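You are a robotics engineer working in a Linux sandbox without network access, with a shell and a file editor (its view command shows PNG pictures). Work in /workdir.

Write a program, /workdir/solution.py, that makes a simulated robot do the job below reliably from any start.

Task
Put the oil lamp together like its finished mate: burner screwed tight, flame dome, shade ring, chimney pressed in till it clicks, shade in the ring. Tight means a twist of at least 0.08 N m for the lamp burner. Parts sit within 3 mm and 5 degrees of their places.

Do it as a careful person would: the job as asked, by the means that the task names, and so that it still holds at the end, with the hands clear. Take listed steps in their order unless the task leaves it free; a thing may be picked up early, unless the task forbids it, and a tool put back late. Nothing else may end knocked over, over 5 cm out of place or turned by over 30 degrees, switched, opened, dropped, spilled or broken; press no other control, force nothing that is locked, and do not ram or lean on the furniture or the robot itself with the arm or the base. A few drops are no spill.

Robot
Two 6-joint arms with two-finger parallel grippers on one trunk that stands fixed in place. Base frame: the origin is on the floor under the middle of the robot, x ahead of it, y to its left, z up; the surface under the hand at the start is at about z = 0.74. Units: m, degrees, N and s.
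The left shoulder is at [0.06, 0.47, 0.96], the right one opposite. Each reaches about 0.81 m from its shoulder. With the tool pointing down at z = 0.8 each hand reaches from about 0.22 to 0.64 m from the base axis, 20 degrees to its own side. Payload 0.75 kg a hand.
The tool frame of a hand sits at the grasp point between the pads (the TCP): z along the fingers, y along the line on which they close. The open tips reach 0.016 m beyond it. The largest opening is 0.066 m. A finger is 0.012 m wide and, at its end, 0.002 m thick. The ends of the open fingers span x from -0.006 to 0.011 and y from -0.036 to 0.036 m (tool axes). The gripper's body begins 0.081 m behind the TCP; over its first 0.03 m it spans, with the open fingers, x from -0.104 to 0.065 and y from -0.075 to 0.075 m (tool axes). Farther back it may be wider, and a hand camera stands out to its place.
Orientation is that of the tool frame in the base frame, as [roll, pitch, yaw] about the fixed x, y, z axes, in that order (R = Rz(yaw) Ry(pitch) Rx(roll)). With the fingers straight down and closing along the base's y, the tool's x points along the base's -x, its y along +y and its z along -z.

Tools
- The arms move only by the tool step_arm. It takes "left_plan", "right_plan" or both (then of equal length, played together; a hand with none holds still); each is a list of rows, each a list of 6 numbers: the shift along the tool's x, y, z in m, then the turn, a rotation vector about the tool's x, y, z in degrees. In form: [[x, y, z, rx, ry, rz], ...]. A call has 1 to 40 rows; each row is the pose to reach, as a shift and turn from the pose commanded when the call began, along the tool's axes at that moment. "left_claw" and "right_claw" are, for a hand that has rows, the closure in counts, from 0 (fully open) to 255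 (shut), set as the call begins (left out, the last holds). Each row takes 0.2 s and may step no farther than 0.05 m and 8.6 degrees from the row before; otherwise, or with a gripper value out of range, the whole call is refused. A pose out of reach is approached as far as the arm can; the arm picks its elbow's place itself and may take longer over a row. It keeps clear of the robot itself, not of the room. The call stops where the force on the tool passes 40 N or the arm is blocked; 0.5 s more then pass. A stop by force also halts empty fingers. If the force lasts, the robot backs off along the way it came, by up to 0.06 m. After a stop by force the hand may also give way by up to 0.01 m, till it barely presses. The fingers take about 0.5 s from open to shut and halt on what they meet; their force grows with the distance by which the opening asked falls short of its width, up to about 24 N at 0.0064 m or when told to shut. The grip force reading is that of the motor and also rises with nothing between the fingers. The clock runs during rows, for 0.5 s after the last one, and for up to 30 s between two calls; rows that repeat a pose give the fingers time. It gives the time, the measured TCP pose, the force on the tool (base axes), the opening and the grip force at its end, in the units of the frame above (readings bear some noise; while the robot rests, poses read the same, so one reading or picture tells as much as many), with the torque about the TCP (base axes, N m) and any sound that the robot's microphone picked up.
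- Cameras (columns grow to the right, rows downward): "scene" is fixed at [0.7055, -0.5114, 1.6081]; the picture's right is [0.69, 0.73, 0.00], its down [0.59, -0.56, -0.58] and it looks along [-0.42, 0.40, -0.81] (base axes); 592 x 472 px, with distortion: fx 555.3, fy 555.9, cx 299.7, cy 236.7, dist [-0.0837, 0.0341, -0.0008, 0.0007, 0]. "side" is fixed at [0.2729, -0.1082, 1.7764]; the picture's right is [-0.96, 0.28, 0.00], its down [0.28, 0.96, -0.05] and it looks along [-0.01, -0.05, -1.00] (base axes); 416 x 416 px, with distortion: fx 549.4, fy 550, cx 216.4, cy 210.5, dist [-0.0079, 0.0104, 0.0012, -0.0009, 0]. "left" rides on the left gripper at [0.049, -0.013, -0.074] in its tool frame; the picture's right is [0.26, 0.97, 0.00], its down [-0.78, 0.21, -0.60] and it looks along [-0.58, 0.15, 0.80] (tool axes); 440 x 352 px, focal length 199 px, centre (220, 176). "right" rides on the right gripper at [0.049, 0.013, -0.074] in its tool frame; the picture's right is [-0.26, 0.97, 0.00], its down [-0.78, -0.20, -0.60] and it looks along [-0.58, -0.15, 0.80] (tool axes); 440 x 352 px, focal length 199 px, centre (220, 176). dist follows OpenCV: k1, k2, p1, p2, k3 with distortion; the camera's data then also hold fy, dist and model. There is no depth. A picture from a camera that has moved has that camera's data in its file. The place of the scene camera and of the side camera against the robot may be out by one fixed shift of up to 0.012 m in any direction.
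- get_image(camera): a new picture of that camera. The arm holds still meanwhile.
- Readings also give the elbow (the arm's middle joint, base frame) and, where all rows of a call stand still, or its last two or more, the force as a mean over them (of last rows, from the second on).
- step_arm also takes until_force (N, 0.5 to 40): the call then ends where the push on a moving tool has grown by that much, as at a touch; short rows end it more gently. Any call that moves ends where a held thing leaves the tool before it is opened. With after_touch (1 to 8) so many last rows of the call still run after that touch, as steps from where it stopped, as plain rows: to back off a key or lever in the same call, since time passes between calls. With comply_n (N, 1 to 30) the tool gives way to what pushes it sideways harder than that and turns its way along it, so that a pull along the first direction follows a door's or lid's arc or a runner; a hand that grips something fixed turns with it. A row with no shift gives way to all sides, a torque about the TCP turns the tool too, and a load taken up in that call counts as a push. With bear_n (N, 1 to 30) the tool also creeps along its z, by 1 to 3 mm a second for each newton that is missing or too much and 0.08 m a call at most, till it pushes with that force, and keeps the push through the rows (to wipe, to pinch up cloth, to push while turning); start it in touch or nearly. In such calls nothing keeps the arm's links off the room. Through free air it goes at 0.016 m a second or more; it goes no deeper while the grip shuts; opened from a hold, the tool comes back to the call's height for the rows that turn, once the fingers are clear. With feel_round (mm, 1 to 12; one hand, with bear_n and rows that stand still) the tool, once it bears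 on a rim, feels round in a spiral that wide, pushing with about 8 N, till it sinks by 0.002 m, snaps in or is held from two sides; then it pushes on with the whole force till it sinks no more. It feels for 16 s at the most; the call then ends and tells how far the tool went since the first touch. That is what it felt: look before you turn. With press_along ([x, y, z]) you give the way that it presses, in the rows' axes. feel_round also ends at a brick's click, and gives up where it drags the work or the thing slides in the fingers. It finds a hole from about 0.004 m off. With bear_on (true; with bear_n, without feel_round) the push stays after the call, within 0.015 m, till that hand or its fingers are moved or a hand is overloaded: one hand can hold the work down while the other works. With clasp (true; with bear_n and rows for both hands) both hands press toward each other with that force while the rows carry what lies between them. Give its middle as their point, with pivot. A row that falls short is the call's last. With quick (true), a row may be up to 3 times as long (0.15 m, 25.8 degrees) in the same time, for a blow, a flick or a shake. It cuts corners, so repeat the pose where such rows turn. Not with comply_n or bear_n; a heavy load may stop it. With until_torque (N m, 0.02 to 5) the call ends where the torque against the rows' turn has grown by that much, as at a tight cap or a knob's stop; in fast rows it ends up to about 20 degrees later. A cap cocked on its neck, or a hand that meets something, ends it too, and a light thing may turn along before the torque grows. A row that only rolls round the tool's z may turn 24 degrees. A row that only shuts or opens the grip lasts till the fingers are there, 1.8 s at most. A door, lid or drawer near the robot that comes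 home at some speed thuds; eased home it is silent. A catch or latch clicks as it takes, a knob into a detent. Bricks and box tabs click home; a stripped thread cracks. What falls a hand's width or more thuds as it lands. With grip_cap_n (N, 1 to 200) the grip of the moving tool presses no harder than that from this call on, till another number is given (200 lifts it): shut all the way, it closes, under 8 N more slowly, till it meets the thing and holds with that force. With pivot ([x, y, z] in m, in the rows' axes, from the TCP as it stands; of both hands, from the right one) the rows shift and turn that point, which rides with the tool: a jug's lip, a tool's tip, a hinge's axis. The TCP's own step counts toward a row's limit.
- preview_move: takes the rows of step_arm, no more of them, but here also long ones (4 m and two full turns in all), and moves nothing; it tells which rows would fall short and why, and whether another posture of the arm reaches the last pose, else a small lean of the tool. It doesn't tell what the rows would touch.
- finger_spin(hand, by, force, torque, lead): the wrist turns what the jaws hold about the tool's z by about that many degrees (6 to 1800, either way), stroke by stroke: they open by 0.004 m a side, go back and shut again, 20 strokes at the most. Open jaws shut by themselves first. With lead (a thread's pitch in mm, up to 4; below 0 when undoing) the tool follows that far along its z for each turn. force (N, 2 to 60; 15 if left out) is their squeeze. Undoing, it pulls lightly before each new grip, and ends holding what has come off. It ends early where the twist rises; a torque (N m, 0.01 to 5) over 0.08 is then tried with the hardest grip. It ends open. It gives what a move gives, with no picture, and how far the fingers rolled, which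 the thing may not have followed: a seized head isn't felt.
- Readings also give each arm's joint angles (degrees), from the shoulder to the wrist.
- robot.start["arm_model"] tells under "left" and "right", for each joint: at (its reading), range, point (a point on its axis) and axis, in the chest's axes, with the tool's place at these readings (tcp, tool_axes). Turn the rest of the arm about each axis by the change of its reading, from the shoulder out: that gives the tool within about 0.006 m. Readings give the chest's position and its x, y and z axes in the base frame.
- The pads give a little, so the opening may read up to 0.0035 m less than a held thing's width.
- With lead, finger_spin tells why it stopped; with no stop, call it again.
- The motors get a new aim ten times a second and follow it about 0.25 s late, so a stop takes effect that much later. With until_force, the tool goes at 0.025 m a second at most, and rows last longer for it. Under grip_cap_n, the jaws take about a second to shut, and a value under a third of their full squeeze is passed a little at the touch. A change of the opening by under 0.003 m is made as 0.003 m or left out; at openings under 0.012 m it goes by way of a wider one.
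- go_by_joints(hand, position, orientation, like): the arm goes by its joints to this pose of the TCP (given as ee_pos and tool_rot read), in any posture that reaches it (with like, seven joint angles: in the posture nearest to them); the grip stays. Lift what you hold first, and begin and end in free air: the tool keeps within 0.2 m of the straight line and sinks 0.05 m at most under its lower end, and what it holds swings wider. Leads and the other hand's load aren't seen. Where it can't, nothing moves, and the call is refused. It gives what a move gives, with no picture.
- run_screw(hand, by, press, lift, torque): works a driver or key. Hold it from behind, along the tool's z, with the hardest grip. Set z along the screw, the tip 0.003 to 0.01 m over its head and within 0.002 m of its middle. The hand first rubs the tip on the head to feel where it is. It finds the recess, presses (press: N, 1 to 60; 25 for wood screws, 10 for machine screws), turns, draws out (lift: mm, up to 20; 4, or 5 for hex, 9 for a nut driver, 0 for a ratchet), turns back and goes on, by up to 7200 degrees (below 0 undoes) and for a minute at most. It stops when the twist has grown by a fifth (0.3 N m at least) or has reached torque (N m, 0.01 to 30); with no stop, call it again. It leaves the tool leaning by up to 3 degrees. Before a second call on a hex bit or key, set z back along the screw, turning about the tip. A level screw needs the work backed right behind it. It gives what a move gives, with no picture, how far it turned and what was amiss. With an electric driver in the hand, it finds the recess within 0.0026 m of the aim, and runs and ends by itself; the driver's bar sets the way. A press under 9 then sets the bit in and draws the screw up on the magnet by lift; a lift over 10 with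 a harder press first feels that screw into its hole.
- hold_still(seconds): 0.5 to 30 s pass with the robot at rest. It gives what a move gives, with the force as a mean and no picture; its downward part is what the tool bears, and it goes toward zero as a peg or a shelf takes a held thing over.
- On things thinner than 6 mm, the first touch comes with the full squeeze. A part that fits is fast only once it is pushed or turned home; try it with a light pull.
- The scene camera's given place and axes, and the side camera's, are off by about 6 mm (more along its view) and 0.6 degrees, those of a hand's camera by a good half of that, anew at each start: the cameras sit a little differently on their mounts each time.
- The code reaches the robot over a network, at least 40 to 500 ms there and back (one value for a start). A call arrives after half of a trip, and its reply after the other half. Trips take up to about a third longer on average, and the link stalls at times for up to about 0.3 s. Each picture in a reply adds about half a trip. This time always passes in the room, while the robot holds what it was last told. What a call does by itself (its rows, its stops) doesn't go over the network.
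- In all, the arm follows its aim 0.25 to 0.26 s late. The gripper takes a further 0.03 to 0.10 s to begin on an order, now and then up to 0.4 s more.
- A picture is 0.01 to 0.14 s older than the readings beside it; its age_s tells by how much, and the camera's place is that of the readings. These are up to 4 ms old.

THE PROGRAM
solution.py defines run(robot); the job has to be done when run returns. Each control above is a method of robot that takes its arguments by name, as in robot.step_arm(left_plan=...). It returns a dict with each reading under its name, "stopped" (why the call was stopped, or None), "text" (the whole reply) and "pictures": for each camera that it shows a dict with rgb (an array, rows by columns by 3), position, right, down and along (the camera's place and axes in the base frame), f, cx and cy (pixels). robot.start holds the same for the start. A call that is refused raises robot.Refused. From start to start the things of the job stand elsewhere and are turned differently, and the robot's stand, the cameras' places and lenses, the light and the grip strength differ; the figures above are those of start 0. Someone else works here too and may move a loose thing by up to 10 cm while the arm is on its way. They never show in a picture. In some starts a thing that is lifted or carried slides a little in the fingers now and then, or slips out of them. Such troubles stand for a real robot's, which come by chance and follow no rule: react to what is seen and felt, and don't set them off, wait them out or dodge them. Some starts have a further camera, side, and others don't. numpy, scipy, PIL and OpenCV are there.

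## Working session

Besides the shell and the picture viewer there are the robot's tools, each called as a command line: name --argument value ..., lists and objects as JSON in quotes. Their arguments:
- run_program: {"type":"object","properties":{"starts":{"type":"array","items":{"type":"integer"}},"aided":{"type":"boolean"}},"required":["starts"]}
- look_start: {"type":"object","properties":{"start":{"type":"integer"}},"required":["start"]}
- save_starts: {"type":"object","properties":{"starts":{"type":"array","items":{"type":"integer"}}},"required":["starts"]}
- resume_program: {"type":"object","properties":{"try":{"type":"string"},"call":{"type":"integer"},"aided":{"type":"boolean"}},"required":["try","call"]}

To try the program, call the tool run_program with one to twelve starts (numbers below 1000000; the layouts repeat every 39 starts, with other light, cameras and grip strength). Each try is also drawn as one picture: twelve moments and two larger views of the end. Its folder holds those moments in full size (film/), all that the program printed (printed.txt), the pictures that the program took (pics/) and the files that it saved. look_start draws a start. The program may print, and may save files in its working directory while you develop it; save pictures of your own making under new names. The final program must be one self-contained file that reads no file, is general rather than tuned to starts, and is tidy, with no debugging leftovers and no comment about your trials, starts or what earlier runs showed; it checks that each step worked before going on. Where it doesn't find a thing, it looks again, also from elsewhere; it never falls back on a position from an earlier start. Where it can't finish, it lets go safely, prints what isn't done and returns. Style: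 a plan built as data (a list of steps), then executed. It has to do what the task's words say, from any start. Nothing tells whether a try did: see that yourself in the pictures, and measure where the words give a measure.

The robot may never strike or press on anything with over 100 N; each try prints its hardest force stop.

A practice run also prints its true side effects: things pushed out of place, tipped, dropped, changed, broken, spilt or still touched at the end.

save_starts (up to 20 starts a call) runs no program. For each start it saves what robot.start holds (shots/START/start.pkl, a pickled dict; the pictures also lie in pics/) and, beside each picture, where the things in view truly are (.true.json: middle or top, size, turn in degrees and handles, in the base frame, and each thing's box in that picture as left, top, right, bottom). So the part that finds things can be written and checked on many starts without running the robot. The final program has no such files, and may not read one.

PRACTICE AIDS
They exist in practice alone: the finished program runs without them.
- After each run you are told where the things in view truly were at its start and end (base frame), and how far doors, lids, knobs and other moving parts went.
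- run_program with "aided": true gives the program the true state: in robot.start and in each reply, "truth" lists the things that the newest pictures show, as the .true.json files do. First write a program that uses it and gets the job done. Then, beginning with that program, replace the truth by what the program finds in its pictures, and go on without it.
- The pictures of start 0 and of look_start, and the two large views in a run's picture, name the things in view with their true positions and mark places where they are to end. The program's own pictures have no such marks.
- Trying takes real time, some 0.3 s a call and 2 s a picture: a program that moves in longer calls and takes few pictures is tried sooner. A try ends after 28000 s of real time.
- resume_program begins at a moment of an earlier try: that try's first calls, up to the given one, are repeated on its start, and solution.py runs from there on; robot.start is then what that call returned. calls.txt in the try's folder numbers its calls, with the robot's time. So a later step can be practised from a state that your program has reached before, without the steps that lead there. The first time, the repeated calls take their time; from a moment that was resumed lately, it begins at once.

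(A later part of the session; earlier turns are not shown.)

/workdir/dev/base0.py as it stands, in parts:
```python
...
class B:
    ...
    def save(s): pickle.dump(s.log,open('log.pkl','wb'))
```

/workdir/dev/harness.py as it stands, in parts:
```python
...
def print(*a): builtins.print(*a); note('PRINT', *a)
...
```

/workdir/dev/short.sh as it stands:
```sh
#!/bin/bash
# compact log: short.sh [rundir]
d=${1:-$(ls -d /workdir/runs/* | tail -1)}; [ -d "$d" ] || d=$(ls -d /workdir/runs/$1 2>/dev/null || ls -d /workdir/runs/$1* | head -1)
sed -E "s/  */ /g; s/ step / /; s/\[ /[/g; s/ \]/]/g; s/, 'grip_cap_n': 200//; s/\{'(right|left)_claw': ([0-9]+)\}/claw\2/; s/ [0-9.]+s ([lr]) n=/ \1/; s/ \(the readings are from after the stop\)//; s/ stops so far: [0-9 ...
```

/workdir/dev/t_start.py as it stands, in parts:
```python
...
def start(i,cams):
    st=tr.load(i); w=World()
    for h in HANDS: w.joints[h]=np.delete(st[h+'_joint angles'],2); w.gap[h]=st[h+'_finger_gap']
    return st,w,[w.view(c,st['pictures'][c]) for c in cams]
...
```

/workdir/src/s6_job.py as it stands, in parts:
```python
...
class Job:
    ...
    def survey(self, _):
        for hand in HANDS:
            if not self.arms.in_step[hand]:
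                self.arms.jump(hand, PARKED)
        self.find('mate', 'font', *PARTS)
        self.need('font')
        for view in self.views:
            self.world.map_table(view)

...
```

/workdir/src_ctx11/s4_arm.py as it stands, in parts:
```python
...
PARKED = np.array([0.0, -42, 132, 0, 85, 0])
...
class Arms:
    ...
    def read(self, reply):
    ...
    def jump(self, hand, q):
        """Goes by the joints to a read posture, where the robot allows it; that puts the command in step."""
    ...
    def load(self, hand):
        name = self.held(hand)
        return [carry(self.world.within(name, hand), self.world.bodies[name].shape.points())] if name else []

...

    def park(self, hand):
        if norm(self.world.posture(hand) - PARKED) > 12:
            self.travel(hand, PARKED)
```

```bash
cd /workdir; cmp solution.py out/solution_v11.py && echo same; ls runs/059_start140; head -14 runs/059_start140/calls.txt | cut -c1-330; for d in runs/059_*; do echo $d torque=$(grep -c "torque grew" $d/calls.txt) click=$(grep -ciE "click|snap" $d/calls.txt) thud=$(grep -ciE "thud|crack" $d/calls.txt); done
```

```text
same
calls.txt
film
film.png
pics
printed.txt
solution.py
1 2.0 s go_by_joints
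2 3.5 s go_by_joints
3 5.2 s go_by_joints
4 5.3 s get_image
5 5.6 s get_image
6 20.2 s step_arm
7 20.3 s get_image
8 26.0 s step_arm
9 29.8 s step_arm
10 29.9 s get_image
11 40.2 s step_arm
12 45.9 s step_arm
13 46.0 s get_image
14 47.8 s step_arm
runs/059_start136 torque=0 click=0 thud=0
runs/059_start137 torque=0 click=0 thud=0
runs/059_start138 torque=0 click=0 thud=0
runs/059_start139 torque=0 click=0 thud=0
runs/059_start140 torque=0 click=0 thud=0
runs/059_start141 torque=0 click=0 thud=0
runs/059_start142 torque=0 click=0 thud=0
runs/059_start143 torque=0 click=0 thud=0
runs/059_start144 torque=0 click=0 thud=0
runs/059_start145 torque=0 click=0 thud=0
runs/059_start146 torque=0 click=0 thud=0
runs/059_start147 torque=0 click=0 thud=0
```

View /workdir/runs/059_start140/film.png

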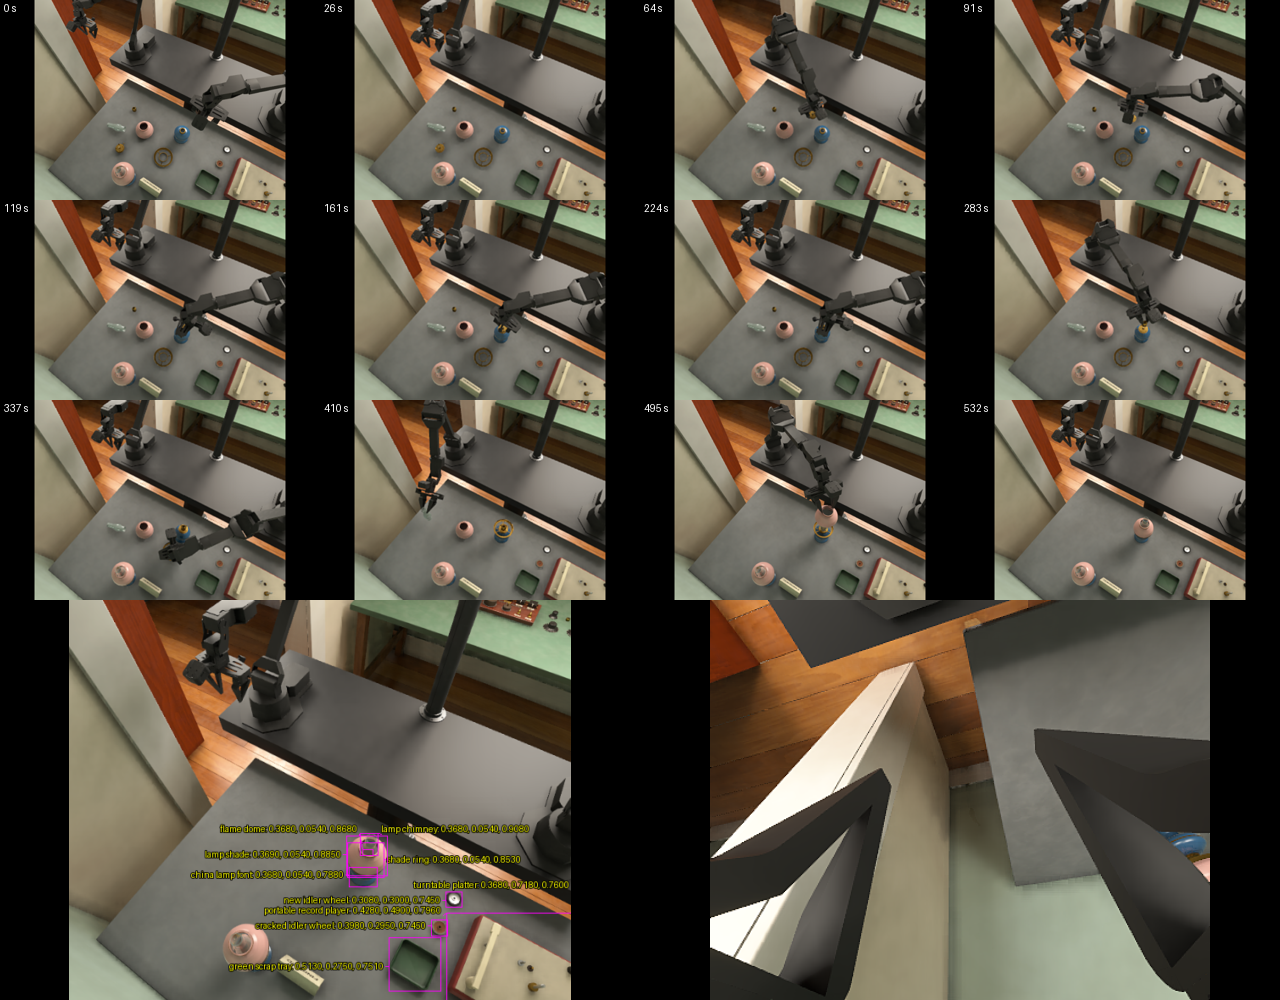

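View /workdir/runs/059_start142/film.png

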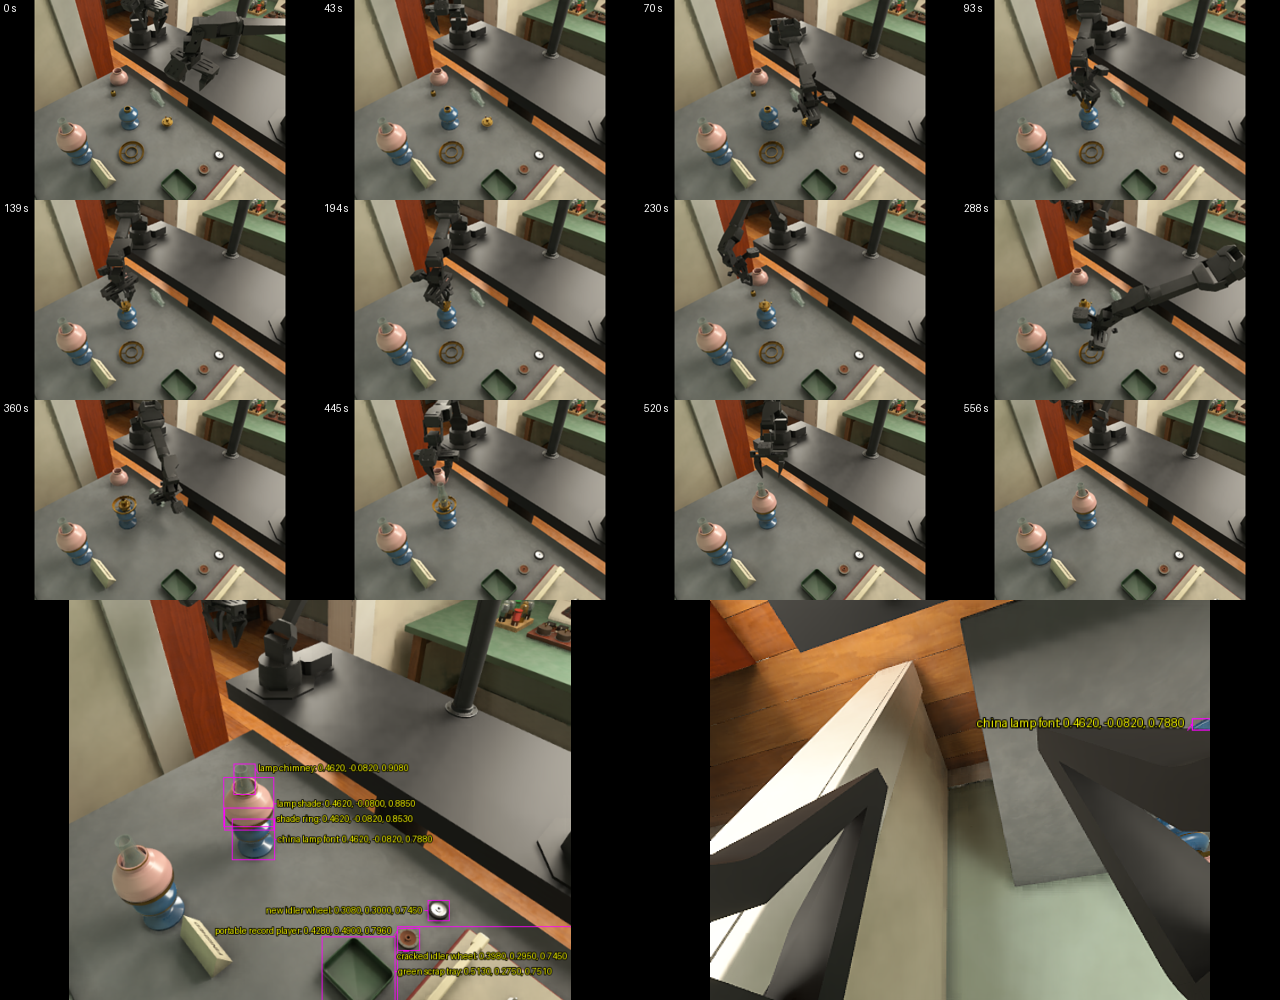

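save_starts --starts '[140]'

```text
shots/140: start.pkl, pics/000_scene.true.json, pics/000_right.true.json, pics/000_left.true.json, pics/000_side.true.json
```

```bash
cd /workdir; python3 - <<'E'
import pickle,glob,numpy as np
for f in sorted(glob.glob('shots/*/start.pkl'),key=lambda f:int(f.split('/')[1])):
    s=pickle.load(open(f,'rb'))
    print(f.split('/')[1], 'R',s['right_ee_pos'],np.delete(s['right_joint angles'],2).round().tolist(),'L',s['left_ee_pos'],np.delete(s['left_joint angles'],2).round().tolist())
E
ls runs/059_start140/film runs/059_start140/pics | head -30; cat runs/050_start125/printed.txt; grep -l "force on the tool" runs/*/log.txt runs/*/printed.txt
```

```text
0 R [0.3421, -0.2982, 1.0631] [31.0, -5.0, 95.0, 0.0, 90.0, 31.0] L [0.3529, -0.003, 0.9923] [58.0, 52.0, 19.0, 0.0, 109.0, 58.0]
1 R [0.3202, -0.1489, 1.0346] [51.0, 11.0, 81.0, 0.0, 89.0, 51.0] L [0.3377, 0.1007, 0.9914] [53.0, 22.0, 73.0, 0.0, 86.0, 53.0]
2 R [0.3441, -0.2364, 1.0729] [39.0, 2.0, 85.0, 0.0, 94.0, 39.0] L [0.2834, 0.0546, 1.0499] [62.0, 24.0, 58.0, 0.0, 99.0, 61.0]
3 R [0.3407, -0.4352, 1.1197] [7.0, -13.0, 93.0, 0.0, 101.0, 7.0] L [0.2846, -0.0399, 0.989] [66.0, 54.0, 16.0, 0.0, 111.0, 66.0]
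4 R [0.3383, -0.2448, 1.0179] [39.0, 1.0, 97.0, -0.0, 83.0, 39.0] L [0.3358, 0.1065, 1.0136] [53.0, 20.0, 71.0, 0.0, 90.0, 52.0]
5 R [0.2592, -0.1277, 1.0812] [60.0, 8.0, 76.0, -0.0, 97.0, 60.0] L [0.3404, 0.0919, 0.9906] [54.0, 24.0, 70.0, 0.0, 87.0, 53.0]
6 R [0.311, -0.3777, 1.0272] [20.0, -16.0, 114.0, -0.0, 84.0, 20.0] L [0.2861, -0.0293, 0.9893] [66.0, 47.0, 30.0, 0.0, 104.0, 65.0]
7 R [0.3432, -0.2381, 1.0768] [39.0, 2.0, 84.0, 0.0, 94.0, 39.0] L [0.3472, 0.0607, 1.0145] [55.0, 31.0, 54.0, 0.0, 96.0, 55.0]
8 R [0.3494, -0.2287, 1.0621] [40.0, 4.0, 85.0, 0.0, 92.0, 40.0] L [0.3388, 0.0992, 1.0237] [53.0, 22.0, 67.0, 0.0, 92.0, 53.0]
9 R [0.3295, -0.1244, 1.0471] [52.0, 16.0, 70.0, 0.0, 94.0, 52.0] L [0.2749, 0.0898, 1.0566] [61.0, 16.0, 69.0, 0.0, 96.0, 60.0]
10 R [0.3405, -0.0901, 1.0325] [54.0, 24.0, 62.0, 0.0, 95.0, 53.0] L [0.3149, 0.1607, 1.0832] [50.0, 9.0, 74.0, 0.0, 98.0, 50.0]
11 R [0.2119, -0.6865, 0.9901] [-55.0, -16.0, 120.0, -0.0, 76.0, -55.0] L [0.3075, 0.1752, 1.105] [50.0, 6.0, 73.0, 0.0, 101.0, 50.0]
12 R [0.3095, -0.1698, 1.0945] [50.0, 7.0, 74.0, 0.0, 99.0, 50.0] L [0.2758, 0.0861, 1.0561] [61.0, 17.0, 68.0, 0.0, 96.0, 60.0]
13 R [0.3532, -0.2225, 1.0398] [40.0, 5.0, 87.0, 0.0, 88.0, 40.0] L [0.2808, 0.067, 1.0485] [61.0, 21.0, 63.0, 0.0, 97.0, 61.0]
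14 R [0.3574, -0.2156, 1.0577] [41.0, 7.0, 82.0, -0.0, 92.0, 40.0] L [0.3409, 0.09, 0.9911] [54.0, 24.0, 70.0, 0.0, 87.0, 53.0]
15 R [0.3318, -0.1189, 0.9919] [52.0, 18.0, 79.0, 0.0, 84.0, 52.0] L [0.3116, 0.168, 1.0934] [50.0, 8.0, 74.0, 0.0, 99.0, 50.0]
16 R [0.2985, -0.1887, 1.0899] [50.0, 3.0, 81.0, 0.0, 97.0, 50.0] L [0.3365, 0.1076, 1.0412] [53.0, 20.0, 66.0, 0.0, 95.0, 52.0]
17 R [0.3865, -0.256, 1.0198] [33.0, 7.0, 89.0, 0.0, 85.0, 33.0] L [0.2816, 0.0646, 1.0684] [61.0, 23.0, 57.0, 0.0, 101.0, 61.0]
18 R [0.3995, -0.3576, 1.0673] [18.0, 0.0, 88.0, 0.0, 92.0, 18.0] L [0.288, 0.01, 1.0367] [64.0, 36.0, 40.0, 0.0, 104.0, 63.0]
19 R [0.2731, -0.0931, 1.0608] [60.0, 15.0, 69.0, -0.0, 96.0, 60.0] L [0.3613, 0.2096, 1.0537] [41.0, 8.0, 81.0, 0.0, 92.0, 41.0]
20 R [0.2654, -0.1137, 1.083] [60.0, 11.0, 71.0, 0.0, 99.0, 60.0] L [0.3441, 0.0757, 1.0187] [54.0, 27.0, 60.0, 0.0, 94.0, 54.0]
21 R [0.3959, -0.2093, 0.9915] [38.0, 14.0, 84.0, 0.0, 82.0, 38.0] L [0.3735, 0.1862, 0.9916] [42.0, 14.0, 85.0, 0.0, 82.0, 42.0]
22 R [0.3702, -0.1922, 1.0293] [42.0, 12.0, 80.0, 0.0, 89.0, 42.0] L [0.3262, 0.1338, 0.991] [52.0, 15.0, 83.0, 0.0, 83.0, 51.0]
23 R [0.3142, -0.1614, 1.0801] [50.0, 9.0, 75.0, 0.0, 97.0, 50.0] L [0.2768, 0.0821, 1.0679] [61.0, 18.0, 64.0, 0.0, 99.0, 60.0]
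24 R [0.305, -0.1778, 1.0868] [50.0, 5.0, 78.0, 0.0, 97.0, 50.0] L [0.3358, 0.1069, 1.0481] [53.0, 20.0, 64.0, 0.0, 96.0, 52.0]
25 R [0.3249, -0.1369, 1.0597] [52.0, 14.0, 72.0, 0.0, 95.0, 51.0] L [0.3347, 0.1098, 0.9914] [53.0, 20.0, 76.0, 0.0, 85.0, 52.0]
26 R [0.3639, -0.2043, 1.0237] [41.0, 9.0, 85.0, 0.0, 86.0, 41.0] L [0.2818, 0.0618, 1.061] [62.0, 23.0, 58.0, 0.0, 100.0, 61.0]
27 R [0.3739, -0.185, 0.9919] [42.0, 14.0, 85.0, 0.0, 82.0, 42.0] L [0.3242, 0.141, 0.9918] [51.0, 14.0, 85.0, 0.0, 82.0, 51.0]
28 R [0.3421, -0.2396, 1.0284] [39.0, 2.0, 94.0, 0.0, 85.0, 39.0] L [0.3508, 0.0313, 0.9897] [56.0, 38.0, 46.0, 0.0, 97.0, 56.0]
29 R [0.308, -0.3227, 1.0595] [31.0, -13.0, 104.0, 0.0, 90.0, 30.0] L [0.3516, 0.0173, 0.9896] [57.0, 42.0, 39.0, 0.0, 100.0, 57.0]
30 R [0.307, -0.1755, 1.0635] [50.0, 5.0, 83.0, 0.0, 93.0, 50.0] L [0.3399, 0.0924, 0.991] [53.0, 24.0, 70.0, 0.0, 87.0, 53.0]
31 R [0.2641, -0.1165, 1.078] [60.0, 10.0, 73.0, 0.0, 97.0, 60.0] L [0.337, 0.105, 1.0367] [53.0, 21.0, 66.0, 0.0, 94.0, 53.0]
32 R [0.2823, -0.0589, 1.0525] [62.0, 23.0, 59.0, 0.0, 99.0, 61.0] L [0.3473, 0.2321, 1.038] [40.0, 3.0, 90.0, 0.0, 87.0, 39.0]
33 R [0.3521, -0.2247, 1.0208] [40.0, 5.0, 91.0, 0.0, 84.0, 40.0] L [0.3325, 0.1173, 0.991] [52.0, 18.0, 78.0, 0.0, 84.0, 52.0]
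34 R [0.3402, -0.2423, 1.0316] [39.0, 1.0, 94.0, -0.0, 86.0, 39.0] L [0.3454, 0.0676, 1.0162] [55.0, 29.0, 57.0, 0.0, 95.0, 54.0]
35 R [0.3449, -0.2361, 1.0839] [39.0, 2.0, 82.0, 0.0, 96.0, 39.0] L [0.3375, 0.1035, 1.0432] [53.0, 21.0, 64.0, 0.0, 96.0, 53.0]
36 R [0.3452, -0.2351, 1.0821] [40.0, 3.0, 82.0, 0.0, 96.0, 39.0] L [0.337, 0.1051, 0.991] [53.0, 21.0, 74.0, 0.0, 86.0, 53.0]
37 R [0.3696, -0.3142, 1.0604] [27.0, -2.0, 92.0, 0.0, 90.0, 27.0] L [0.3492, 0.0435, 0.99] [56.0, 35.0, 52.0, 0.0, 94.0, 56.0]
38 R [0.3909, -0.3161, 1.041] [25.0, 2.0, 92.0, 0.0, 88.0, 25.0] L [0.346, 0.0685, 1.0214] [55.0, 29.0, 56.0, 0.0, 96.0, 54.0]
39 R [0.3056, -0.286, 1.1054] [37.0, -9.0, 92.0, 0.0, 98.0, 37.0] L [0.3481, 0.0544, 0.9902] [55.0, 32.0, 57.0, 0.0, 92.0, 55.0]
140 R [0.1835, -0.7, 0.9873] [-62.0, -16.0, 121.0, -0.0, 76.0, -62.0] L [0.3311, 0.1216, 0.9918] [52.0, 18.0, 80.0, 0.0, 84.0, 52.0]
runs/059_start140/film:
00_0s.png
01_26s.png
02_64s.png
03_91s.png
04_119s.png
05_161s.png
06_224s.png
07_283s.png
08_337s.png
09_410s.png
10_495s.png
11_532s.png

runs/059_start140/pics:
000_left.json
000_left.png
000_right.json
000_right.png
000_scene.json
000_scene.png
000_side.json
000_side.png
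005_scene.json
005_scene.png
006_side.json
006_side.png
009_left.json
009_left.png
013_right.json
Trouble when I came to screw the burner tight: the burner is not between the fingers.
Trouble when I came to screw the burner tight: the burner is not between the fingers.
The lamp is put together.
runs/021_start0/log.txt
runs/025_start2/log.txt
runs/027_start6/log.txt
runs/029_start1/log.txt
runs/029_start11/log.txt
runs/029_start32/log.txt
runs/029_start9/log.txt
runs/030_start32/log.txt
runs/031_start32/log.txt
runs/032_start36/log.txt
runs/041_start9/log.txt
runs/043_start21/log.txt
runs/021_start0/printed.txt
runs/029_start11/printed.txt
runs/029_start32/printed.txt
runs/031_start32/printed.txt
runs/059_start140/printed.txt
```

```bash
cd /workdir; python3 - <<'E'
from PIL import Image
ims=[Image.open(f'shots/{s}/pics/000_{c}.png') for s in (140,11) for c in ('scene','right')]
W=Image.new('RGB',(1100,1000))
for i,m in enumerate(ims): m.thumbnail((640,500)); W.paste(m,((i%2)*650,(i//2)*500))
W.save('out/wall.png')
E
cat runs/029_start11/printed.txt | cut -c1-200; for d in runs/*_start11 runs/*_start89 runs/*_start128; do echo $d; head -4 $d/log.txt 2>/dev/null| cut -c1-220; done
```

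```text
Trouble when I came to stand the font within reach: the font has been moved.
Trouble when I came to stand the font within reach: the right arm was stopped: stopped in row 3 (right hand): the force on the tool passed its limit at 40 N (the readings are from after the stop); the
Trouble when I came to stand the font within reach: the right arm was stopped: stopped in row 3 (right hand): the force on the tool passed its limit at 40 N (the readings are from after the stop); the
Trouble when I came to stand the font within reach: the right arm was stopped: stopped in row 4 (right hand): the force on the tool passed its limit at 40 N (the readings are from after the stop); the
Trouble when I came to stand the font within reach: the right arm was stopped: stopped in row 4 (right hand): the force on the tool passed its limit at 40 N (the readings are from after the stop); the
Trouble when I came to stand the font within reach: the right arm was stopped: stopped in row 4 (right hand): the force on the tool passed its limit at 40 N (the readings are from after the stop); the
Trouble when I came to stand the font within reach: the right arm was stopped: stopped in row 4 (right hand): the force on the tool passed its limit at 40 N (the readings are from after the stop); the
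Trouble when I came to put everything down: the right arm was stopped: stopped in row 5 (right hand): the force on the tool passed its limit at 40 N (the readings are from after the stop); the command
Trouble when I came to put everything down: the right arm was stopped: stopped in row 3 (right hand): the force on the tool passed its limit at 40 N (the readings are from after the stop); the command
Trouble when I came to put everything down: the right arm was stopped: stopped in row 4 (right hand): the force on the tool passed its limit at 40 N (the readings are from after the stop); the command
Trouble when I came to put everything down: the right arm was stopped: stopped in row 4 (right hand): the force on the tool passed its limit at 40 N (the readings are from after the stop); the command
Trouble when I came to put everything down: the right arm was stopped: stopped in row 5 (right hand): the force on the tool passed its limit at 40 N (the readings are from after the stop); the command
Trouble when I came to put everything down: the right arm was stopped: stopped in row 4 (right hand): the force on the tool passed its limit at 40 N (the readings are from after the stop); the command
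Trouble when I came to put everything down: the right arm was stopped: stopped in row 5 (right hand): the force on the tool passed its limit at 40 N (the readings are from after the stop); the command
Not done: stand the font within reach; screw the burner tight; set the flame dome on the burner; set the shade ring on the burner; press the chimney in till it clicks; set the shade in the ring; clear
runs/029_start11
STEP find the parts
fingers left True [-1.29  2.39  0.06]
#2 2.5s go_b l n=0  [ 220.1  469.8 1022.3] gap 65.9 F [4.9, -0.6, 3.2] [0.09, 0.28, 0.03]
fingers right False [0. 0. 0.]
runs/031_start11
STEP find the parts
#1 2.0s go_b l n=0  [ 220.6  470.4 1022.7] gap 65.9 F [5.1, -0.4, 3.2] [0.09, 0.28, 0.03]
#2 4.1s go_b r n=0  [ 222.4 -470.5 1022.6] gap 65.9 F [4.9, -0.8, 2.3] [-0.02, -0.23, -0.01]
#3 look scene | err
runs/037_start89
STEP find the parts
#1 1.9s go_b l n=0  [ 220.5  469.7 1022.1] gap 66.0 F [2.9, -0.2, 2.7] [0.11, 0.28, 0.04]
#2 4.1s go_b r n=0  [ 220.9 -468.9 1022.6] gap 66.0 F [3.7, 0.1, 4.7] [0.09, 0.24, -0.03]
#3 look scene | err
runs/050_start128
runs/057_start128
STEP find the parts
#1 1.9s go_b l n=0  [ 219.9  469.6 1022.8] gap 66.0 F [4.0, -0.6, 3.6] [0.0, 0.26, 0.02]
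#2 3.9s go_b r n=0  [ 220.4 -469.5 1023.1] gap 66.0 F [5.5, -0.1, 4.8] [0.1, 0.2, 0.0]
#3 look scene | err
```

View /workdir/out/wall.png

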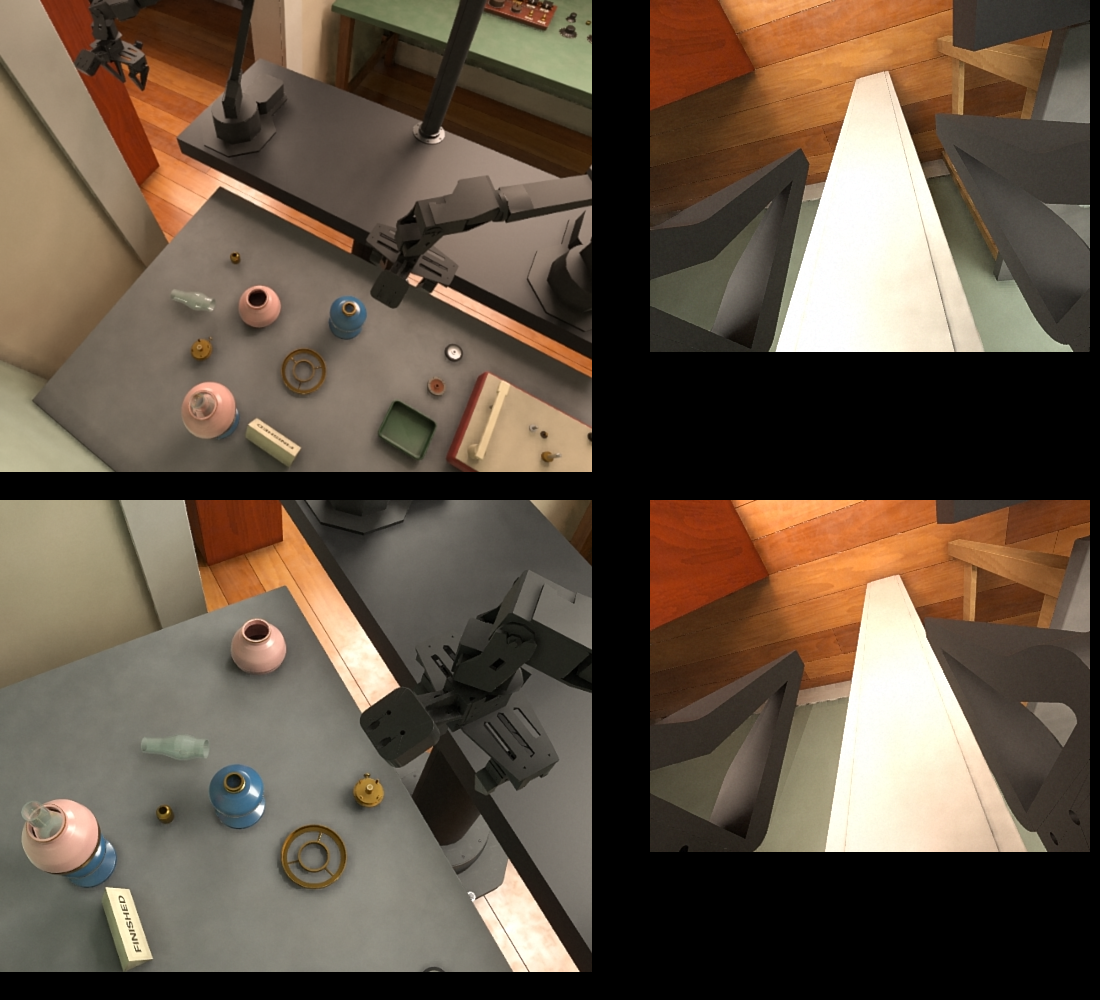

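```bash
cd /workdir; python3 - <<'E'
def rep(p,a,b):
    s=open(p).read(); assert s.count(a)==1,a; open(p,'w').write(s.replace(a,b))
rep('src/s6_job.py',"                self.arms.jump(hand, PARKED)\n","                self.arms.draw_in(hand)\n")
rep('src/s4_arm.py',"""    def park(self, hand):
""","""    def draw_in(self, hand):
        \"\"\"Parks an arm before anything is known; one that points outwards folds up before it swings in.\"\"\"
        swing = self.world.joints[hand][0]
        if swing < -10:
            self.jump(hand, PARKED + [swing, 0, 0, 0, 0, swing])
        self.jump(hand, PARKED)

    def park(self, hand):
""")
E
python3 dev/mk.py
```

```text
(no output)
```

run_program --starts '[140,138,141,142,143,144]' --aided true

```text
start 140: the program ran to its end; ended at 552 s after 262 calls; force stops 0; side effects: none; picture: runs/061_start140/film.png
truly, at the start (base frame, m): china lamp font middle [0.372, 0.054, 0.788], turned 82.0 degrees; flame dome middle [0.37, -0.266, 0.753], turned 138.0 degrees; shade ring middle [0.519, 0.028, 0.744], turned 45.0 degrees; lamp shade middle [0.448, -0.138, 0.774], turned -128.0 degrees; lamp burner middle [0.599, -0.19, 0.76], turned -179.0 degrees; lamp chimney middle [0.519, -0.284, 0.76], turned -76.0 degrees; new idler wheel middle [0.308, 0.3, 0.745], turned -90.0 degrees; cracked idler wheel middle [0.398, 0.295, 0.745], turned -90.0 degrees; green scrap tray middle [0.513, 0.275, 0.751], turned -90.0 degrees; tent card middle [0.678, 0.05, 0.765], turned -90.0 degrees; portable record player middle [0.428, 0.49, 0.796], turned -90.0 degrees; finished oil lamp middle [0.698, -0.07, 0.851], turned -120.0 degrees
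truly, at the end (base frame, m): china lamp font middle [0.369, 0.053, 0.788], turned 86.0 degrees; flame dome middle [0.369, 0.053, 0.868], turned 104.0 degrees; shade ring middle [0.369, 0.053, 0.853], turned 73.0 degrees; lamp shade middle [0.37, 0.054, 0.885], turned -129.0 degrees; lamp burner middle [0.37, 0.048, 0.849], turned -72.0 degrees; lamp chimney middle [0.369, 0.053, 0.908], turned 133.0 degrees; portable record player middle [0.428, 0.49, 0.796], turned -90.0 degrees; new idler wheel middle [0.308, 0.3, 0.745], turned -90.0 degrees; cracked idler wheel middle [0.398, 0.295, 0.745], turned -90.0 degrees; turntable platter middle [0.368, 0.718, 0.76], turned -90.0 degrees
Trouble when I came to screw the burner tight: the burner is not where it was.
The lamp is put together.

start 138: the program ran to its end; ended at 721 s after 406 calls; force stops 0; side effects: none; picture: runs/061_start138/film.png
truly, at the start (base frame, m): china lamp font middle [0.462, -0.148, 0.788], turned -120.0 degrees; flame dome middle [0.585, -0.14, 0.753], turned -48.0 degrees; shade ring middle [0.521, 0.197, 0.744], turned 28.0 degrees; lamp shade middle [0.311, -0.057, 0.774], turned 84.0 degrees; lamp burner middle [0.438, 0.077, 0.76], turned -164.0 degrees; lamp chimney middle [0.323, 0.086, 0.76], turned 99.0 degrees; new idler wheel middle [0.308, 0.4, 0.745], turned -90.0 degrees; cracked idler wheel middle [0.398, 0.395, 0.745], turned -90.0 degrees; green scrap tray middle [0.513, 0.375, 0.751], turned -90.0 degrees; finished oil lamp middle [0.698, 0.03, 0.851], turned -120.0 degrees; tent card middle [0.678, 0.15, 0.765], turned -90.0 degrees
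truly, at the end (base frame, m): china lamp font middle [0.463, -0.149, 0.788], turned -122.0 degrees; flame dome middle [0.463, -0.149, 0.868], turned -90.0 degrees; shade ring middle [0.463, -0.149, 0.853], turned 41.0 degrees; lamp shade middle [0.464, -0.148, 0.885], turned 60.0 degrees; lamp burner middle [0.468, -0.15, 0.849], turned -15.0 degrees; lamp chimney middle [0.463, -0.149, 0.908], turned -159.0 degrees; new idler wheel middle [0.308, 0.4, 0.745], turned -90.0 degrees; cracked idler wheel middle [0.398, 0.395, 0.745], turned -90.0 degrees; portable record player middle [0.428, 0.59, 0.796], turned -90.0 degrees; green scrap tray middle [0.513, 0.375, 0.751], turned -90.0 degrees
Trouble when I came to press the chimney in till it clicks: the chimney is not between the fingers.
Trouble when I came to set the shade in the ring: the shade is not between the fingers.
Trouble when I came to set the shade in the ring: the shade is not between the fingers.
Trouble when I came to set the shade in the ring: the shade does not go down onto its seat.
The lamp is put together.

start 141: the program ran to its end; ended at 640 s after 337 calls; force stops 0; side effects: none; picture: runs/061_start141/film.png
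truly, at the start (base frame, m): china lamp font middle [0.364, -0.155, 0.788], turned 72.0 degrees; flame dome middle [0.63, -0.314, 0.753], turned -106.0 degrees; shade ring middle [0.555, 0.043, 0.744], turned 17.0 degrees; lamp shade middle [0.45, -0.344, 0.774], turned -57.0 degrees; lamp burner middle [0.38, 0.097, 0.76], turned 124.0 degrees; lamp chimney middle [0.535, -0.109, 0.76], turned -19.0 degrees; new idler wheel middle [0.358, 0.3, 0.745], turned -90.0 degrees; cracked idler wheel middle [0.448, 0.295, 0.745], turned -90.0 degrees; green scrap tray middle [0.563, 0.275, 0.751], turned -90.0 degrees
truly, at the end (base frame, m): china lamp font middle [0.365, -0.158, 0.788], turned 67.0 degrees; flame dome middle [0.365, -0.158, 0.868], turned -86.0 degrees; shade ring middle [0.365, -0.159, 0.853], turned -15.0 degrees; lamp shade middle [0.364, -0.157, 0.885], turned -3.0 degrees; lamp burner middle [0.362, -0.155, 0.849], turned 132.0 degrees; lamp chimney middle [0.365, -0.158, 0.908], turned -86.0 degrees; new idler wheel middle [0.358, 0.3, 0.745], turned -90.0 degrees; portable record player middle [0.478, 0.49, 0.796], turned -90.0 degrees; cracked idler wheel middle [0.448, 0.295, 0.745], turned -90.0 degrees
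Trouble when I came to set the shade ring on the burner: the ring is not between the fingers.
Trouble when I came to set the shade ring on the burner: the ring is not between the fingers.
Trouble when I came to press the chimney in till it clicks: the chimney is not between the fingers.
Trouble when I came to set the shade in the ring: the shade is not between the fingers.
The lamp is put together.

start 142: the program ran to its end; ended at 504 s after 228 calls; force stops 0; side effects: none; picture: runs/061_start142/film.png
truly, at the start (base frame, m): china lamp font middle [0.458, -0.07, 0.788], turned 1.0 degrees; flame dome middle [0.408, -0.275, 0.753], turned 177.0 degrees; shade ring middle [0.546, 0.054, 0.744], turned 111.0 degrees; lamp shade middle [0.319, -0.35, 0.774], turned -94.0 degrees; lamp burner middle [0.341, 0.049, 0.76], turned -158.0 degrees; lamp chimney middle [0.273, -0.09, 0.76], turned 110.0 degrees; new idler wheel middle [0.308, 0.3, 0.745], turned -90.0 degrees; cracked idler wheel middle [0.398, 0.295, 0.745], turned -90.0 degrees; green scrap tray middle [0.513, 0.275, 0.751], turned -90.0 degrees; portable record player middle [0.428, 0.49, 0.796], turned -90.0 degrees; tent card middle [0.678, 0.05, 0.765], turned -90.0 degrees
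truly, at the end (base frame, m): china lamp font middle [0.46, -0.079, 0.788], turned -4.0 degrees; flame dome middle [0.459, -0.079, 0.868], turned 59.0 degrees; shade ring middle [0.46, -0.079, 0.853], turned 120.0 degrees; lamp shade middle [0.46, -0.078, 0.885], turned -24.0 degrees; lamp burner middle [0.455, -0.082, 0.849], turned -152.0 degrees; lamp chimney middle [0.46, -0.079, 0.908], turned -54.0 degrees; portable record player middle [0.428, 0.49, 0.796], turned -90.0 degrees; new idler wheel middle [0.308, 0.3, 0.745], turned -90.0 degrees; cracked idler wheel middle [0.398, 0.295, 0.745], turned -90.0 degrees
The lamp is put together.

start 143: the program ran to its end; ended at 596 s after 329 calls; force stops 0; side effects: none; picture: runs/061_start143/film.png
truly, at the start (base frame, m): china lamp font middle [0.301, -0.06, 0.788], turned 67.0 degrees; flame dome middle [0.435, -0.033, 0.753], turned -13.0 degrees; shade ring middle [0.543, 0.04, 0.744], turned -61.0 degrees; lamp shade middle [0.417, -0.22, 0.774], turned 30.0 degrees; lamp burner middle [0.544, -0.168, 0.76], turned 66.0 degrees; lamp chimney middle [0.301, -0.396, 0.76], turned -124.0 degrees; new idler wheel middle [0.308, 0.3, 0.745], turned -90.0 degrees; cracked idler wheel middle [0.398, 0.295, 0.745], turned -90.0 degrees; green scrap tray middle [0.513, 0.275, 0.751], turned -90.0 degrees
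truly, at the end (base frame, m): china lamp font middle [0.303, -0.066, 0.788], turned 57.0 degrees; flame dome middle [0.303, -0.066, 0.868], turned -29.0 degrees; shade ring middle [0.303, -0.065, 0.853], turned -81.0 degrees; lamp shade middle [0.304, -0.065, 0.885], turned 25.0 degrees; lamp burner middle [0.299, -0.063, 0.849], turned 149.0 degrees; lamp chimney middle [0.303, -0.066, 0.908], turned 150.0 degrees; portable record player middle [0.428, 0.49, 0.796], turned -90.0 degrees; new idler wheel middle [0.308, 0.3, 0.745], turned -90.0 degrees; cracked idler wheel middle [0.398, 0.295, 0.745], turned -90.0 degrees; green scrap tray middle [0.513, 0.275, 0.751], turned -90.0 degrees
Trouble when I came to press the chimney in till it clicks: the chimney is not between the fingers.
Trouble when I came to press the chimney in till it clicks: the chimney is not between the fingers.
The lamp is put together.

start 144: the program ran to its end; ended at 527 s after 270 calls; force stops 0; side effects: none; picture: runs/061_start144/film.png
truly, at the start (base frame, m): china lamp font middle [0.407, -0.128, 0.788], turned -176.0 degrees; flame dome middle [0.596, -0.079, 0.753], turned 13.0 degrees; shade ring middle [0.519, 0.125, 0.744], turned 150.0 degrees; lamp shade middle [0.393, -0.254, 0.774], turned -159.0 degrees; lamp burner middle [0.548, 0.001, 0.76], turned -134.0 degrees; lamp chimney middle [0.4, -0.023, 0.76], turned 22.0 degrees; new idler wheel middle [0.358, 0.35, 0.745], turned -90.0 degrees; cracked idler wheel middle [0.448, 0.345, 0.745], turned -90.0 degrees
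truly, at the end (base frame, m): china lamp font middle [0.406, -0.132, 0.788], turned 173.0 degrees; flame dome middle [0.406, -0.132, 0.868], turned 29.0 degrees; shade ring middle [0.406, -0.132, 0.853], turned 121.0 degrees; lamp shade middle [0.406, -0.131, 0.885], turned 171.0 degrees; lamp burner middle [0.411, -0.13, 0.849], turned 17.0 degrees; lamp chimney middle [0.406, -0.132, 0.908], turned 102.0 degrees; new idler wheel middle [0.358, 0.35, 0.745], turned -90.0 degrees; portable record player middle [0.478, 0.54, 0.796], turned -90.0 degrees; cracked idler wheel middle [0.448, 0.345, 0.745], turned -90.0 degrees
Trouble when I came to set the flame dome on the burner: the dome has been moved.
Trouble when I came to set the shade ring on the burner: the ring is not between the fingers.
The lamp is put together.
```

```bash
cd /workdir; head -5 runs/061_start140/log.txt | cut -c1-140; for d in runs/061_*; do echo "== $d"; bash dev/short.sh $d | sed -E 's/ \| err.*//' | cut -c1-150 | grep -B5 -A6 "not between" | grep -vE "^ settle|^ press|^>> recover|^MARK" ; done | head -150
```

```text
STEP find the parts
#1 2.0s go_b l n=0  [ 221.8  469.5 1022.8] gap 65.9 F [4.8, -0.4, 2.1] [-0.08, -0.25, 0.05]
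#2 3.3s go_b r n=0  [ 137.1 -612.5 1022.3] gap 65.9 F [2.6, -3.1, 2.6] [-0.23, -0.02, 0.01]
#3 5.3s go_b r n=0  [ 220.8 -470.4 1022.5] gap 65.9 F [2.7, 0.2, 1.9] [0.0, -0.07, 0.02]
#4 look scene | err
== runs/061_start138
#191 look left ch:0.82/0.5/2
#192 l10 [359.2 102.4 795.5] g26.2
#193 look left sh:0.84/0.1/0 ch:0.73/0.5/1
>> set_down left chimney
#194 l30 [371.6 90.4 856.] g0.0 stopped in row 4 (left hand): the held thing left the tool
PRINT Trouble when I came to press the chimney in till it clicks: the chimney is not between the fingers.
#195 l3 claw31 [371.6 90.4 856.1] g57.9
#196 l9 [374.1 88.6 914.5] g57.9
#197 look left fo:0.90/0.6/1 sh:0.97/0.7/3
search chimney ['left'] True [0.55 0.17 0.13] ([0.367,0.073,0.761],97) true tilt 97 
>> pick chimney ('left',2.34,67,[37.0,46.0,68.0,29.0,78.0,61.0])
--
#267 look right sh:0.85/0.9/0 fo:0.92/0.4/1
#268 r3 claw255 [311.1 -61.2 817.3] g49.1
#269 look right sh:0.87/0.7/0 fo:0.94/0.4/1
#270 r9 [311.4 -61.1 853.4] g0.0 stopped in row 8 (right hand): the held thing left the tool
PRINT Trouble when I came to set the shade in the ring: the shade is not between the fingers.
#271 r3 claw31 [311.3 -60.9 853.5] g57.8
#272 r9 [312.6 -58.8 912.5] g57.8
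#273 look right fo:0.96/0.7/1 ri:0.87/0.4/0 bu:0.77/0.2/0
search shade ['right'] True [0.44] ([0.302,-0.061,0.775],0) true tilt 0 
>> pick shade ('right',0.14,20,[59.0,18.0,104.0,0.0,39.0,-1.0])
--
#286 look right sh:0.84/0.8/0 fo:0.95/0.4/1
#287 r3 claw255 [306.4 -65.1 818.7] g49.0
#288 look right sh:0.88/0.6/1 fo:0.93/0.4/1
#289 r9 [305.6 -65.7 853.2] g0.0 stopped in row 6 (right hand): the held thing left the tool
PRINT Trouble when I came to set the shade in the ring: the shade is not between the fingers.
#290 r3 claw31 [305.5 -65.6 853.2] g57.8
#291 r9 [306.1 -63.8 911.2] g57.8
#292 look right fo:0.93/0.6/1 ri:0.85/0.4/0 bu:0.86/0.2/0
search shade ['right'] True [0.43] ([0.301,-0.06,0.775],0) true tilt 0 
>> pick shade ('right',0.14,20,[59.0,18.0,103.0,0.0,39.0,-1.0])
== runs/061_start140
== runs/061_start141
#163 r3 claw255 [334.6 60.7 762.8] g46.3
#164 look right ri:0.82/0.7/0
#165 r10 [334.6 60.2 802.4] g46.3
#166 look right ri:0.85/0.7/0
#167 r23 [351.3 53.3 879.7] g0.0 stopped in row 6 (right hand): the held thing left the tool
PRINT Trouble when I came to set the shade ring on the burner: the ring is not between the fingers.
#168 r3 claw31 [350.6 53.9 879.8] g57.5
#169 r9 [351.3 55.2 944.4] g57.5
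#170 look right
search ring ['right'] True [0.27] ([0.348,0.084,0.744],0) true tilt 0 
>> pick ring ('right',0.29,20,[63.0,50.0,58.0,-1.0,52.0,3.0])
--
#184 look right ri:0.79/0.8/7
#185 r3 claw255 [348.3 84.6 761.5] g46.3
#186 look right ri:0.83/0.7/0
#187 r10 [346.1 86.2 800.8] g0.0 stopped in row 9 (right hand): the held thing left the tool
PRINT Trouble when I came to set the shade ring on the burner: the ring is not between the fingers.
#188 r3 claw31 [346.6 85.3 800.8] g57.7
#189 r9 [348. 88. 864.9] g57.7
#190 look right
search ring ['right'] True [0.41] ([0.349,0.084,0.745],0) true tilt 0 
>> pick ring ('right',0.28,20,[63.0,50.0,58.0,-1.0,52.0,4.0])
--
#250 look right ma:0.94/0.5/0 ch:0.92/1.0/0
#251 r3 claw255 [555.1 -221.7 843.8] g25.5
#252 look right ma:0.88/0.2/0 ch:0.90/0.7/1
#253 r9 [553.3 -220.9 880.6] g0.0 stopped in row 6 (right hand): the held thing left the tool
PRINT Trouble when I came to press the chimney in till it clicks: the chimney is not between the fingers.
#254 r3 claw31 [553. -220.7 880.5] g58.0
#255 r9 [553.8 -221.2 941.9] g58.0
#256 look right ms:0.63/0.6/1 ma:0.86/0.8/0
search chimney ['right'] True [0.46 0.13 0.11] ([0.551,-0.222,0.794],0) true tilt 0 
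>> pick chimney ('right',0.07,10,[27.0,36.0,67.0,1.0,68.0,-4.0])
--
#292 r3 claw255 [447.7 -344. 818.2] g48.6
#293 look right sh:0.89/0.7/1
#294 r9 [447.1 -343.8 856.9] g48.6
#295 look right sh:0.86/0.7/0
#296 r20 [454.2 -337.3 902.7] g0.0 stopped in row 4 (right hand): the held thing left the tool
PRINT Trouble when I came to set the shade in the ring: the shade is not between the fingers.
#297 r3 claw31 [454.2 -337.3 902.7] g58.0
#298 r9 [454.2 -337.2 959.] g58.0
#299 look right ma:0.95/0.6/0
search shade ['right'] True [0.36] ([0.486,-0.313,0.775],0) true tilt 0 
>> pick shade ('right',0.3,20,[24.0,15.0,108.0,-13.0,39.0,32.0])
== runs/061_start142
== runs/061_start143
#180 look right ch:0.66/0.5/11
#181 r10 [381.3 -350.8 804.3] g25.9
#182 look right ch:0.69/0.5/1
>> set_down right chimney
#183 r33 [397.1 -340.4 852.5] g0.0 stopped in row 4 (right hand): the held thing left the tool
PRINT Trouble when I came to press the chimney in till it clicks: the chimney is not between the fingers.
#184 r3 claw31 [398.2 -340.6 853.] g58.1
#185 r9 [401.3 -341.3 909.7] g58.1
#186 look right
search chimney ['right'] False [-0.27 -0.29 -0.3] true tilt 97 
#187 368.5s go_b r n=0 [401. -341.3 910.] g58.1
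--
#242 look right sh:0.84/0.3/1 ch:0.92/1.0/0
#243 r3 claw255 [434.9 -382.5 844.4] g25.9
#244 look right sh:0.84/0.3/0 ch:0.91/0.7/0
#245 r10 [434. -384.4 882.] g0.0 stopped in row 8 (right hand): the held thing left the tool
PRINT Trouble when I came to press the chimney in till it clicks: the chimney is not between the fingers.
#246 r3 claw31 [433.9 -384.5 881.9] g58.1
#247 r10 [434.3 -385.1 937.9] g58.1
#248 look right sh:0.92/0.7/0
search chimney ['right'] True [0.43 0.11 -0.] ([0.429,-0.385,0.794],0) true tilt 0 
>> pick chimney ('right',0.11,10,[13.0,5.0,115.0,1.0,50.0,-3.0])
== runs/061_start144
#137 l3 claw255 [516.7 128.7 758.4] g46.5
#138 look left ri:0.80/0.7/0
#139 l10 [516.8 128. 797.8] g46.5
#140 look left ri:0.82/0.7/0
#141 l21 [506.2 46. 882.2] g0.0 heard: thud stopped in row 8 (left hand): the held thing left the tool
PRINT Trouble when I came to set the shade ring on the burner: the ring is not between the fingers.
#142 l3 claw31 [506.4 46.1 882.2] g57.8
#143 l9 [506.7 44.7 946.2] g57.8
#144 look left ms:0.84/0.4/0 ma:0.93/0.7/2
search ring ['left'] True [0.31] ([0.524,0.072,0.745],0) true tilt 0 
>> pick ring ('left',1.21,30,[46.0,44.0,73.0,-24.0,39.0,46.0])
```

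```bash
cd /workdir; for d in runs/061_*; do echo "== $d"; grep -E "torque grew|click|snap|thud|crack" $d/log.txt | sed -E 's/ F \[[^]]*\] \[[^]]*\]//; s/\[[^]]*\]//; s/\(the readings.*//' | cut -c1-150; done; cat dev/slips.py | head -30
```

```text
== runs/061_start138
#90 218.7s step r n=38 {'until_torque': 0.1}  gap 39.4 stopped in row 29 (right hand): the torque grew by the amount asked; the commanded pose is now 
#92 221.5s step r n=10 {'until_torque': 0.1}  gap 39.2 stopped in row 3 (right hand): the torque grew by the amount asked; the commanded pose is now t
STEP press the chimney in till it clicks
PRINT Trouble when I came to press the chimney in till it clicks: the chimney is not between the fingers.
#252 502.3s step r n=5   gap 25.8 heard: snap
== runs/061_start140
#108 283.9s step l n=38 {'until_torque': 0.1}  gap 39.4 stopped in row 28 (left hand): the torque grew by the amount asked; the commanded pose is now 
#110 286.7s step l n=12 {'until_torque': 0.1}  gap 39.4 stopped in row 3 (left hand): the torque grew by the amount asked; the commanded pose is now t
STEP press the chimney in till it clicks
#222 487.8s step r n=5   gap 25.7 heard: snap
== runs/061_start141
#94 235.8s step r n=38 {'until_torque': 0.1}  gap 39.3 stopped in row 5 (right hand): the torque grew by the amount asked; the commanded pose is now t
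#96 238.8s step r n=34 {'until_torque': 0.1}  gap 39.3 stopped in row 3 (right hand): the torque grew by the amount asked; the commanded pose is now t
STEP press the chimney in till it clicks
PRINT Trouble when I came to press the chimney in till it clicks: the chimney is not between the fingers.
#279 557.5s step r n=5   gap 25.5 heard: snap
== runs/061_start142
#63 176.7s step r n=38 {'until_torque': 0.1}  gap 39.0 stopped in row 34 (right hand): the torque grew by the amount asked; the commanded pose is now 
#74 197.1s step r n=38 {'until_torque': 0.1}  gap 39.0 stopped in row 3 (right hand): the torque grew by the amount asked; the commanded pose is now t
STEP press the chimney in till it clicks
#185 424.5s step r n=5   gap 25.9 heard: snap
== runs/061_start143
#73 168.4s step r n=38 {'until_torque': 0.1}  gap 39.2 stopped in row 3 (right hand): the torque grew by the amount asked; the commanded pose is now t
#75 171.1s step r n=36 {'until_torque': 0.1}  gap 39.4 stopped in row 3 (right hand): the torque grew by the amount asked; the commanded pose is now t
STEP press the chimney in till it clicks
PRINT Trouble when I came to press the chimney in till it clicks: the chimney is not between the fingers.
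PRINT Trouble when I came to press the chimney in till it clicks: the chimney is not between the fingers.
#273 521.0s step r n=5   gap 26.1 heard: snap
== runs/061_start144
#83 203.4s step r n=38 {'until_torque': 0.1}  gap 39.5 stopped in row 29 (right hand): the torque grew by the amount asked; the commanded pose is now 
#85 206.5s step r n=10 {'until_torque': 0.1}  gap 39.5 stopped in row 3 (right hand): the torque grew by the amount asked; the commanded pose is now t
#141 298.4s step l n=21   gap 0.0 heard: thud stopped in row 8 (left hand): the held thing left the tool; the commanded pose is now the measured one
STEP press the chimney in till it clicks
#226 456.5s step r n=5   gap 26.2 heard: snap
"""slips.py prefixes: picks by part and lean, and which were lost"""
import sys,glob,re,collections
tab=collections.defaultdict(lambda:[0,0]); 
for pre in sys.argv[1:]:
  for d in sorted(glob.glob(f'/workdir/runs/{pre}*')):
    try: L=open(d+'/log.txt').read().split('\n')
    except FileNotFoundError: continue
    cur=None; held=None; out=[]; n=0
    for i,l in enumerate(L):
        m=re.match(r">> pick (\w+) \('(\w+)', [\d.]+, (\d+)",l)
        if m: cur=(m[1],int(m[3]))
        if "_claw': 255" in l and cur:
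            held=cur; cur=None; tab[held][0]+=1; n=0; z0=float(re.search(r'\[\s*[-\d.]+\s+[-\d.]+\s+([\d.]+)',l)[1]); g0=re.search(r'gap ([\d.]+)',l)[1]
        elif re.match(r'#\d+ [\d.]+s',l) and held: n+=1; last=l
        if l.startswith('>> leave'): held=None
        if 'not between' in l and held:
            tab[held][1]+=1; z=float(re.search(r'\[\s*[-\d.]+\s+[-\d.]+\s+([\d.]+)',last)[1]) if n else z0
            out.append(f'{held[0]}@{held[1]} g{g0} call+{n} rise{z-z0:.0f}'); held=None
    if out: print(d.split('/')[-1],out)
for n in ('font','burner','dome','ring','chimney','shade'):
    print(n,{k[1]:f'{v[1]}/{v[0]}' for k,v in sorted(tab.items()) if k[0]==n})
```

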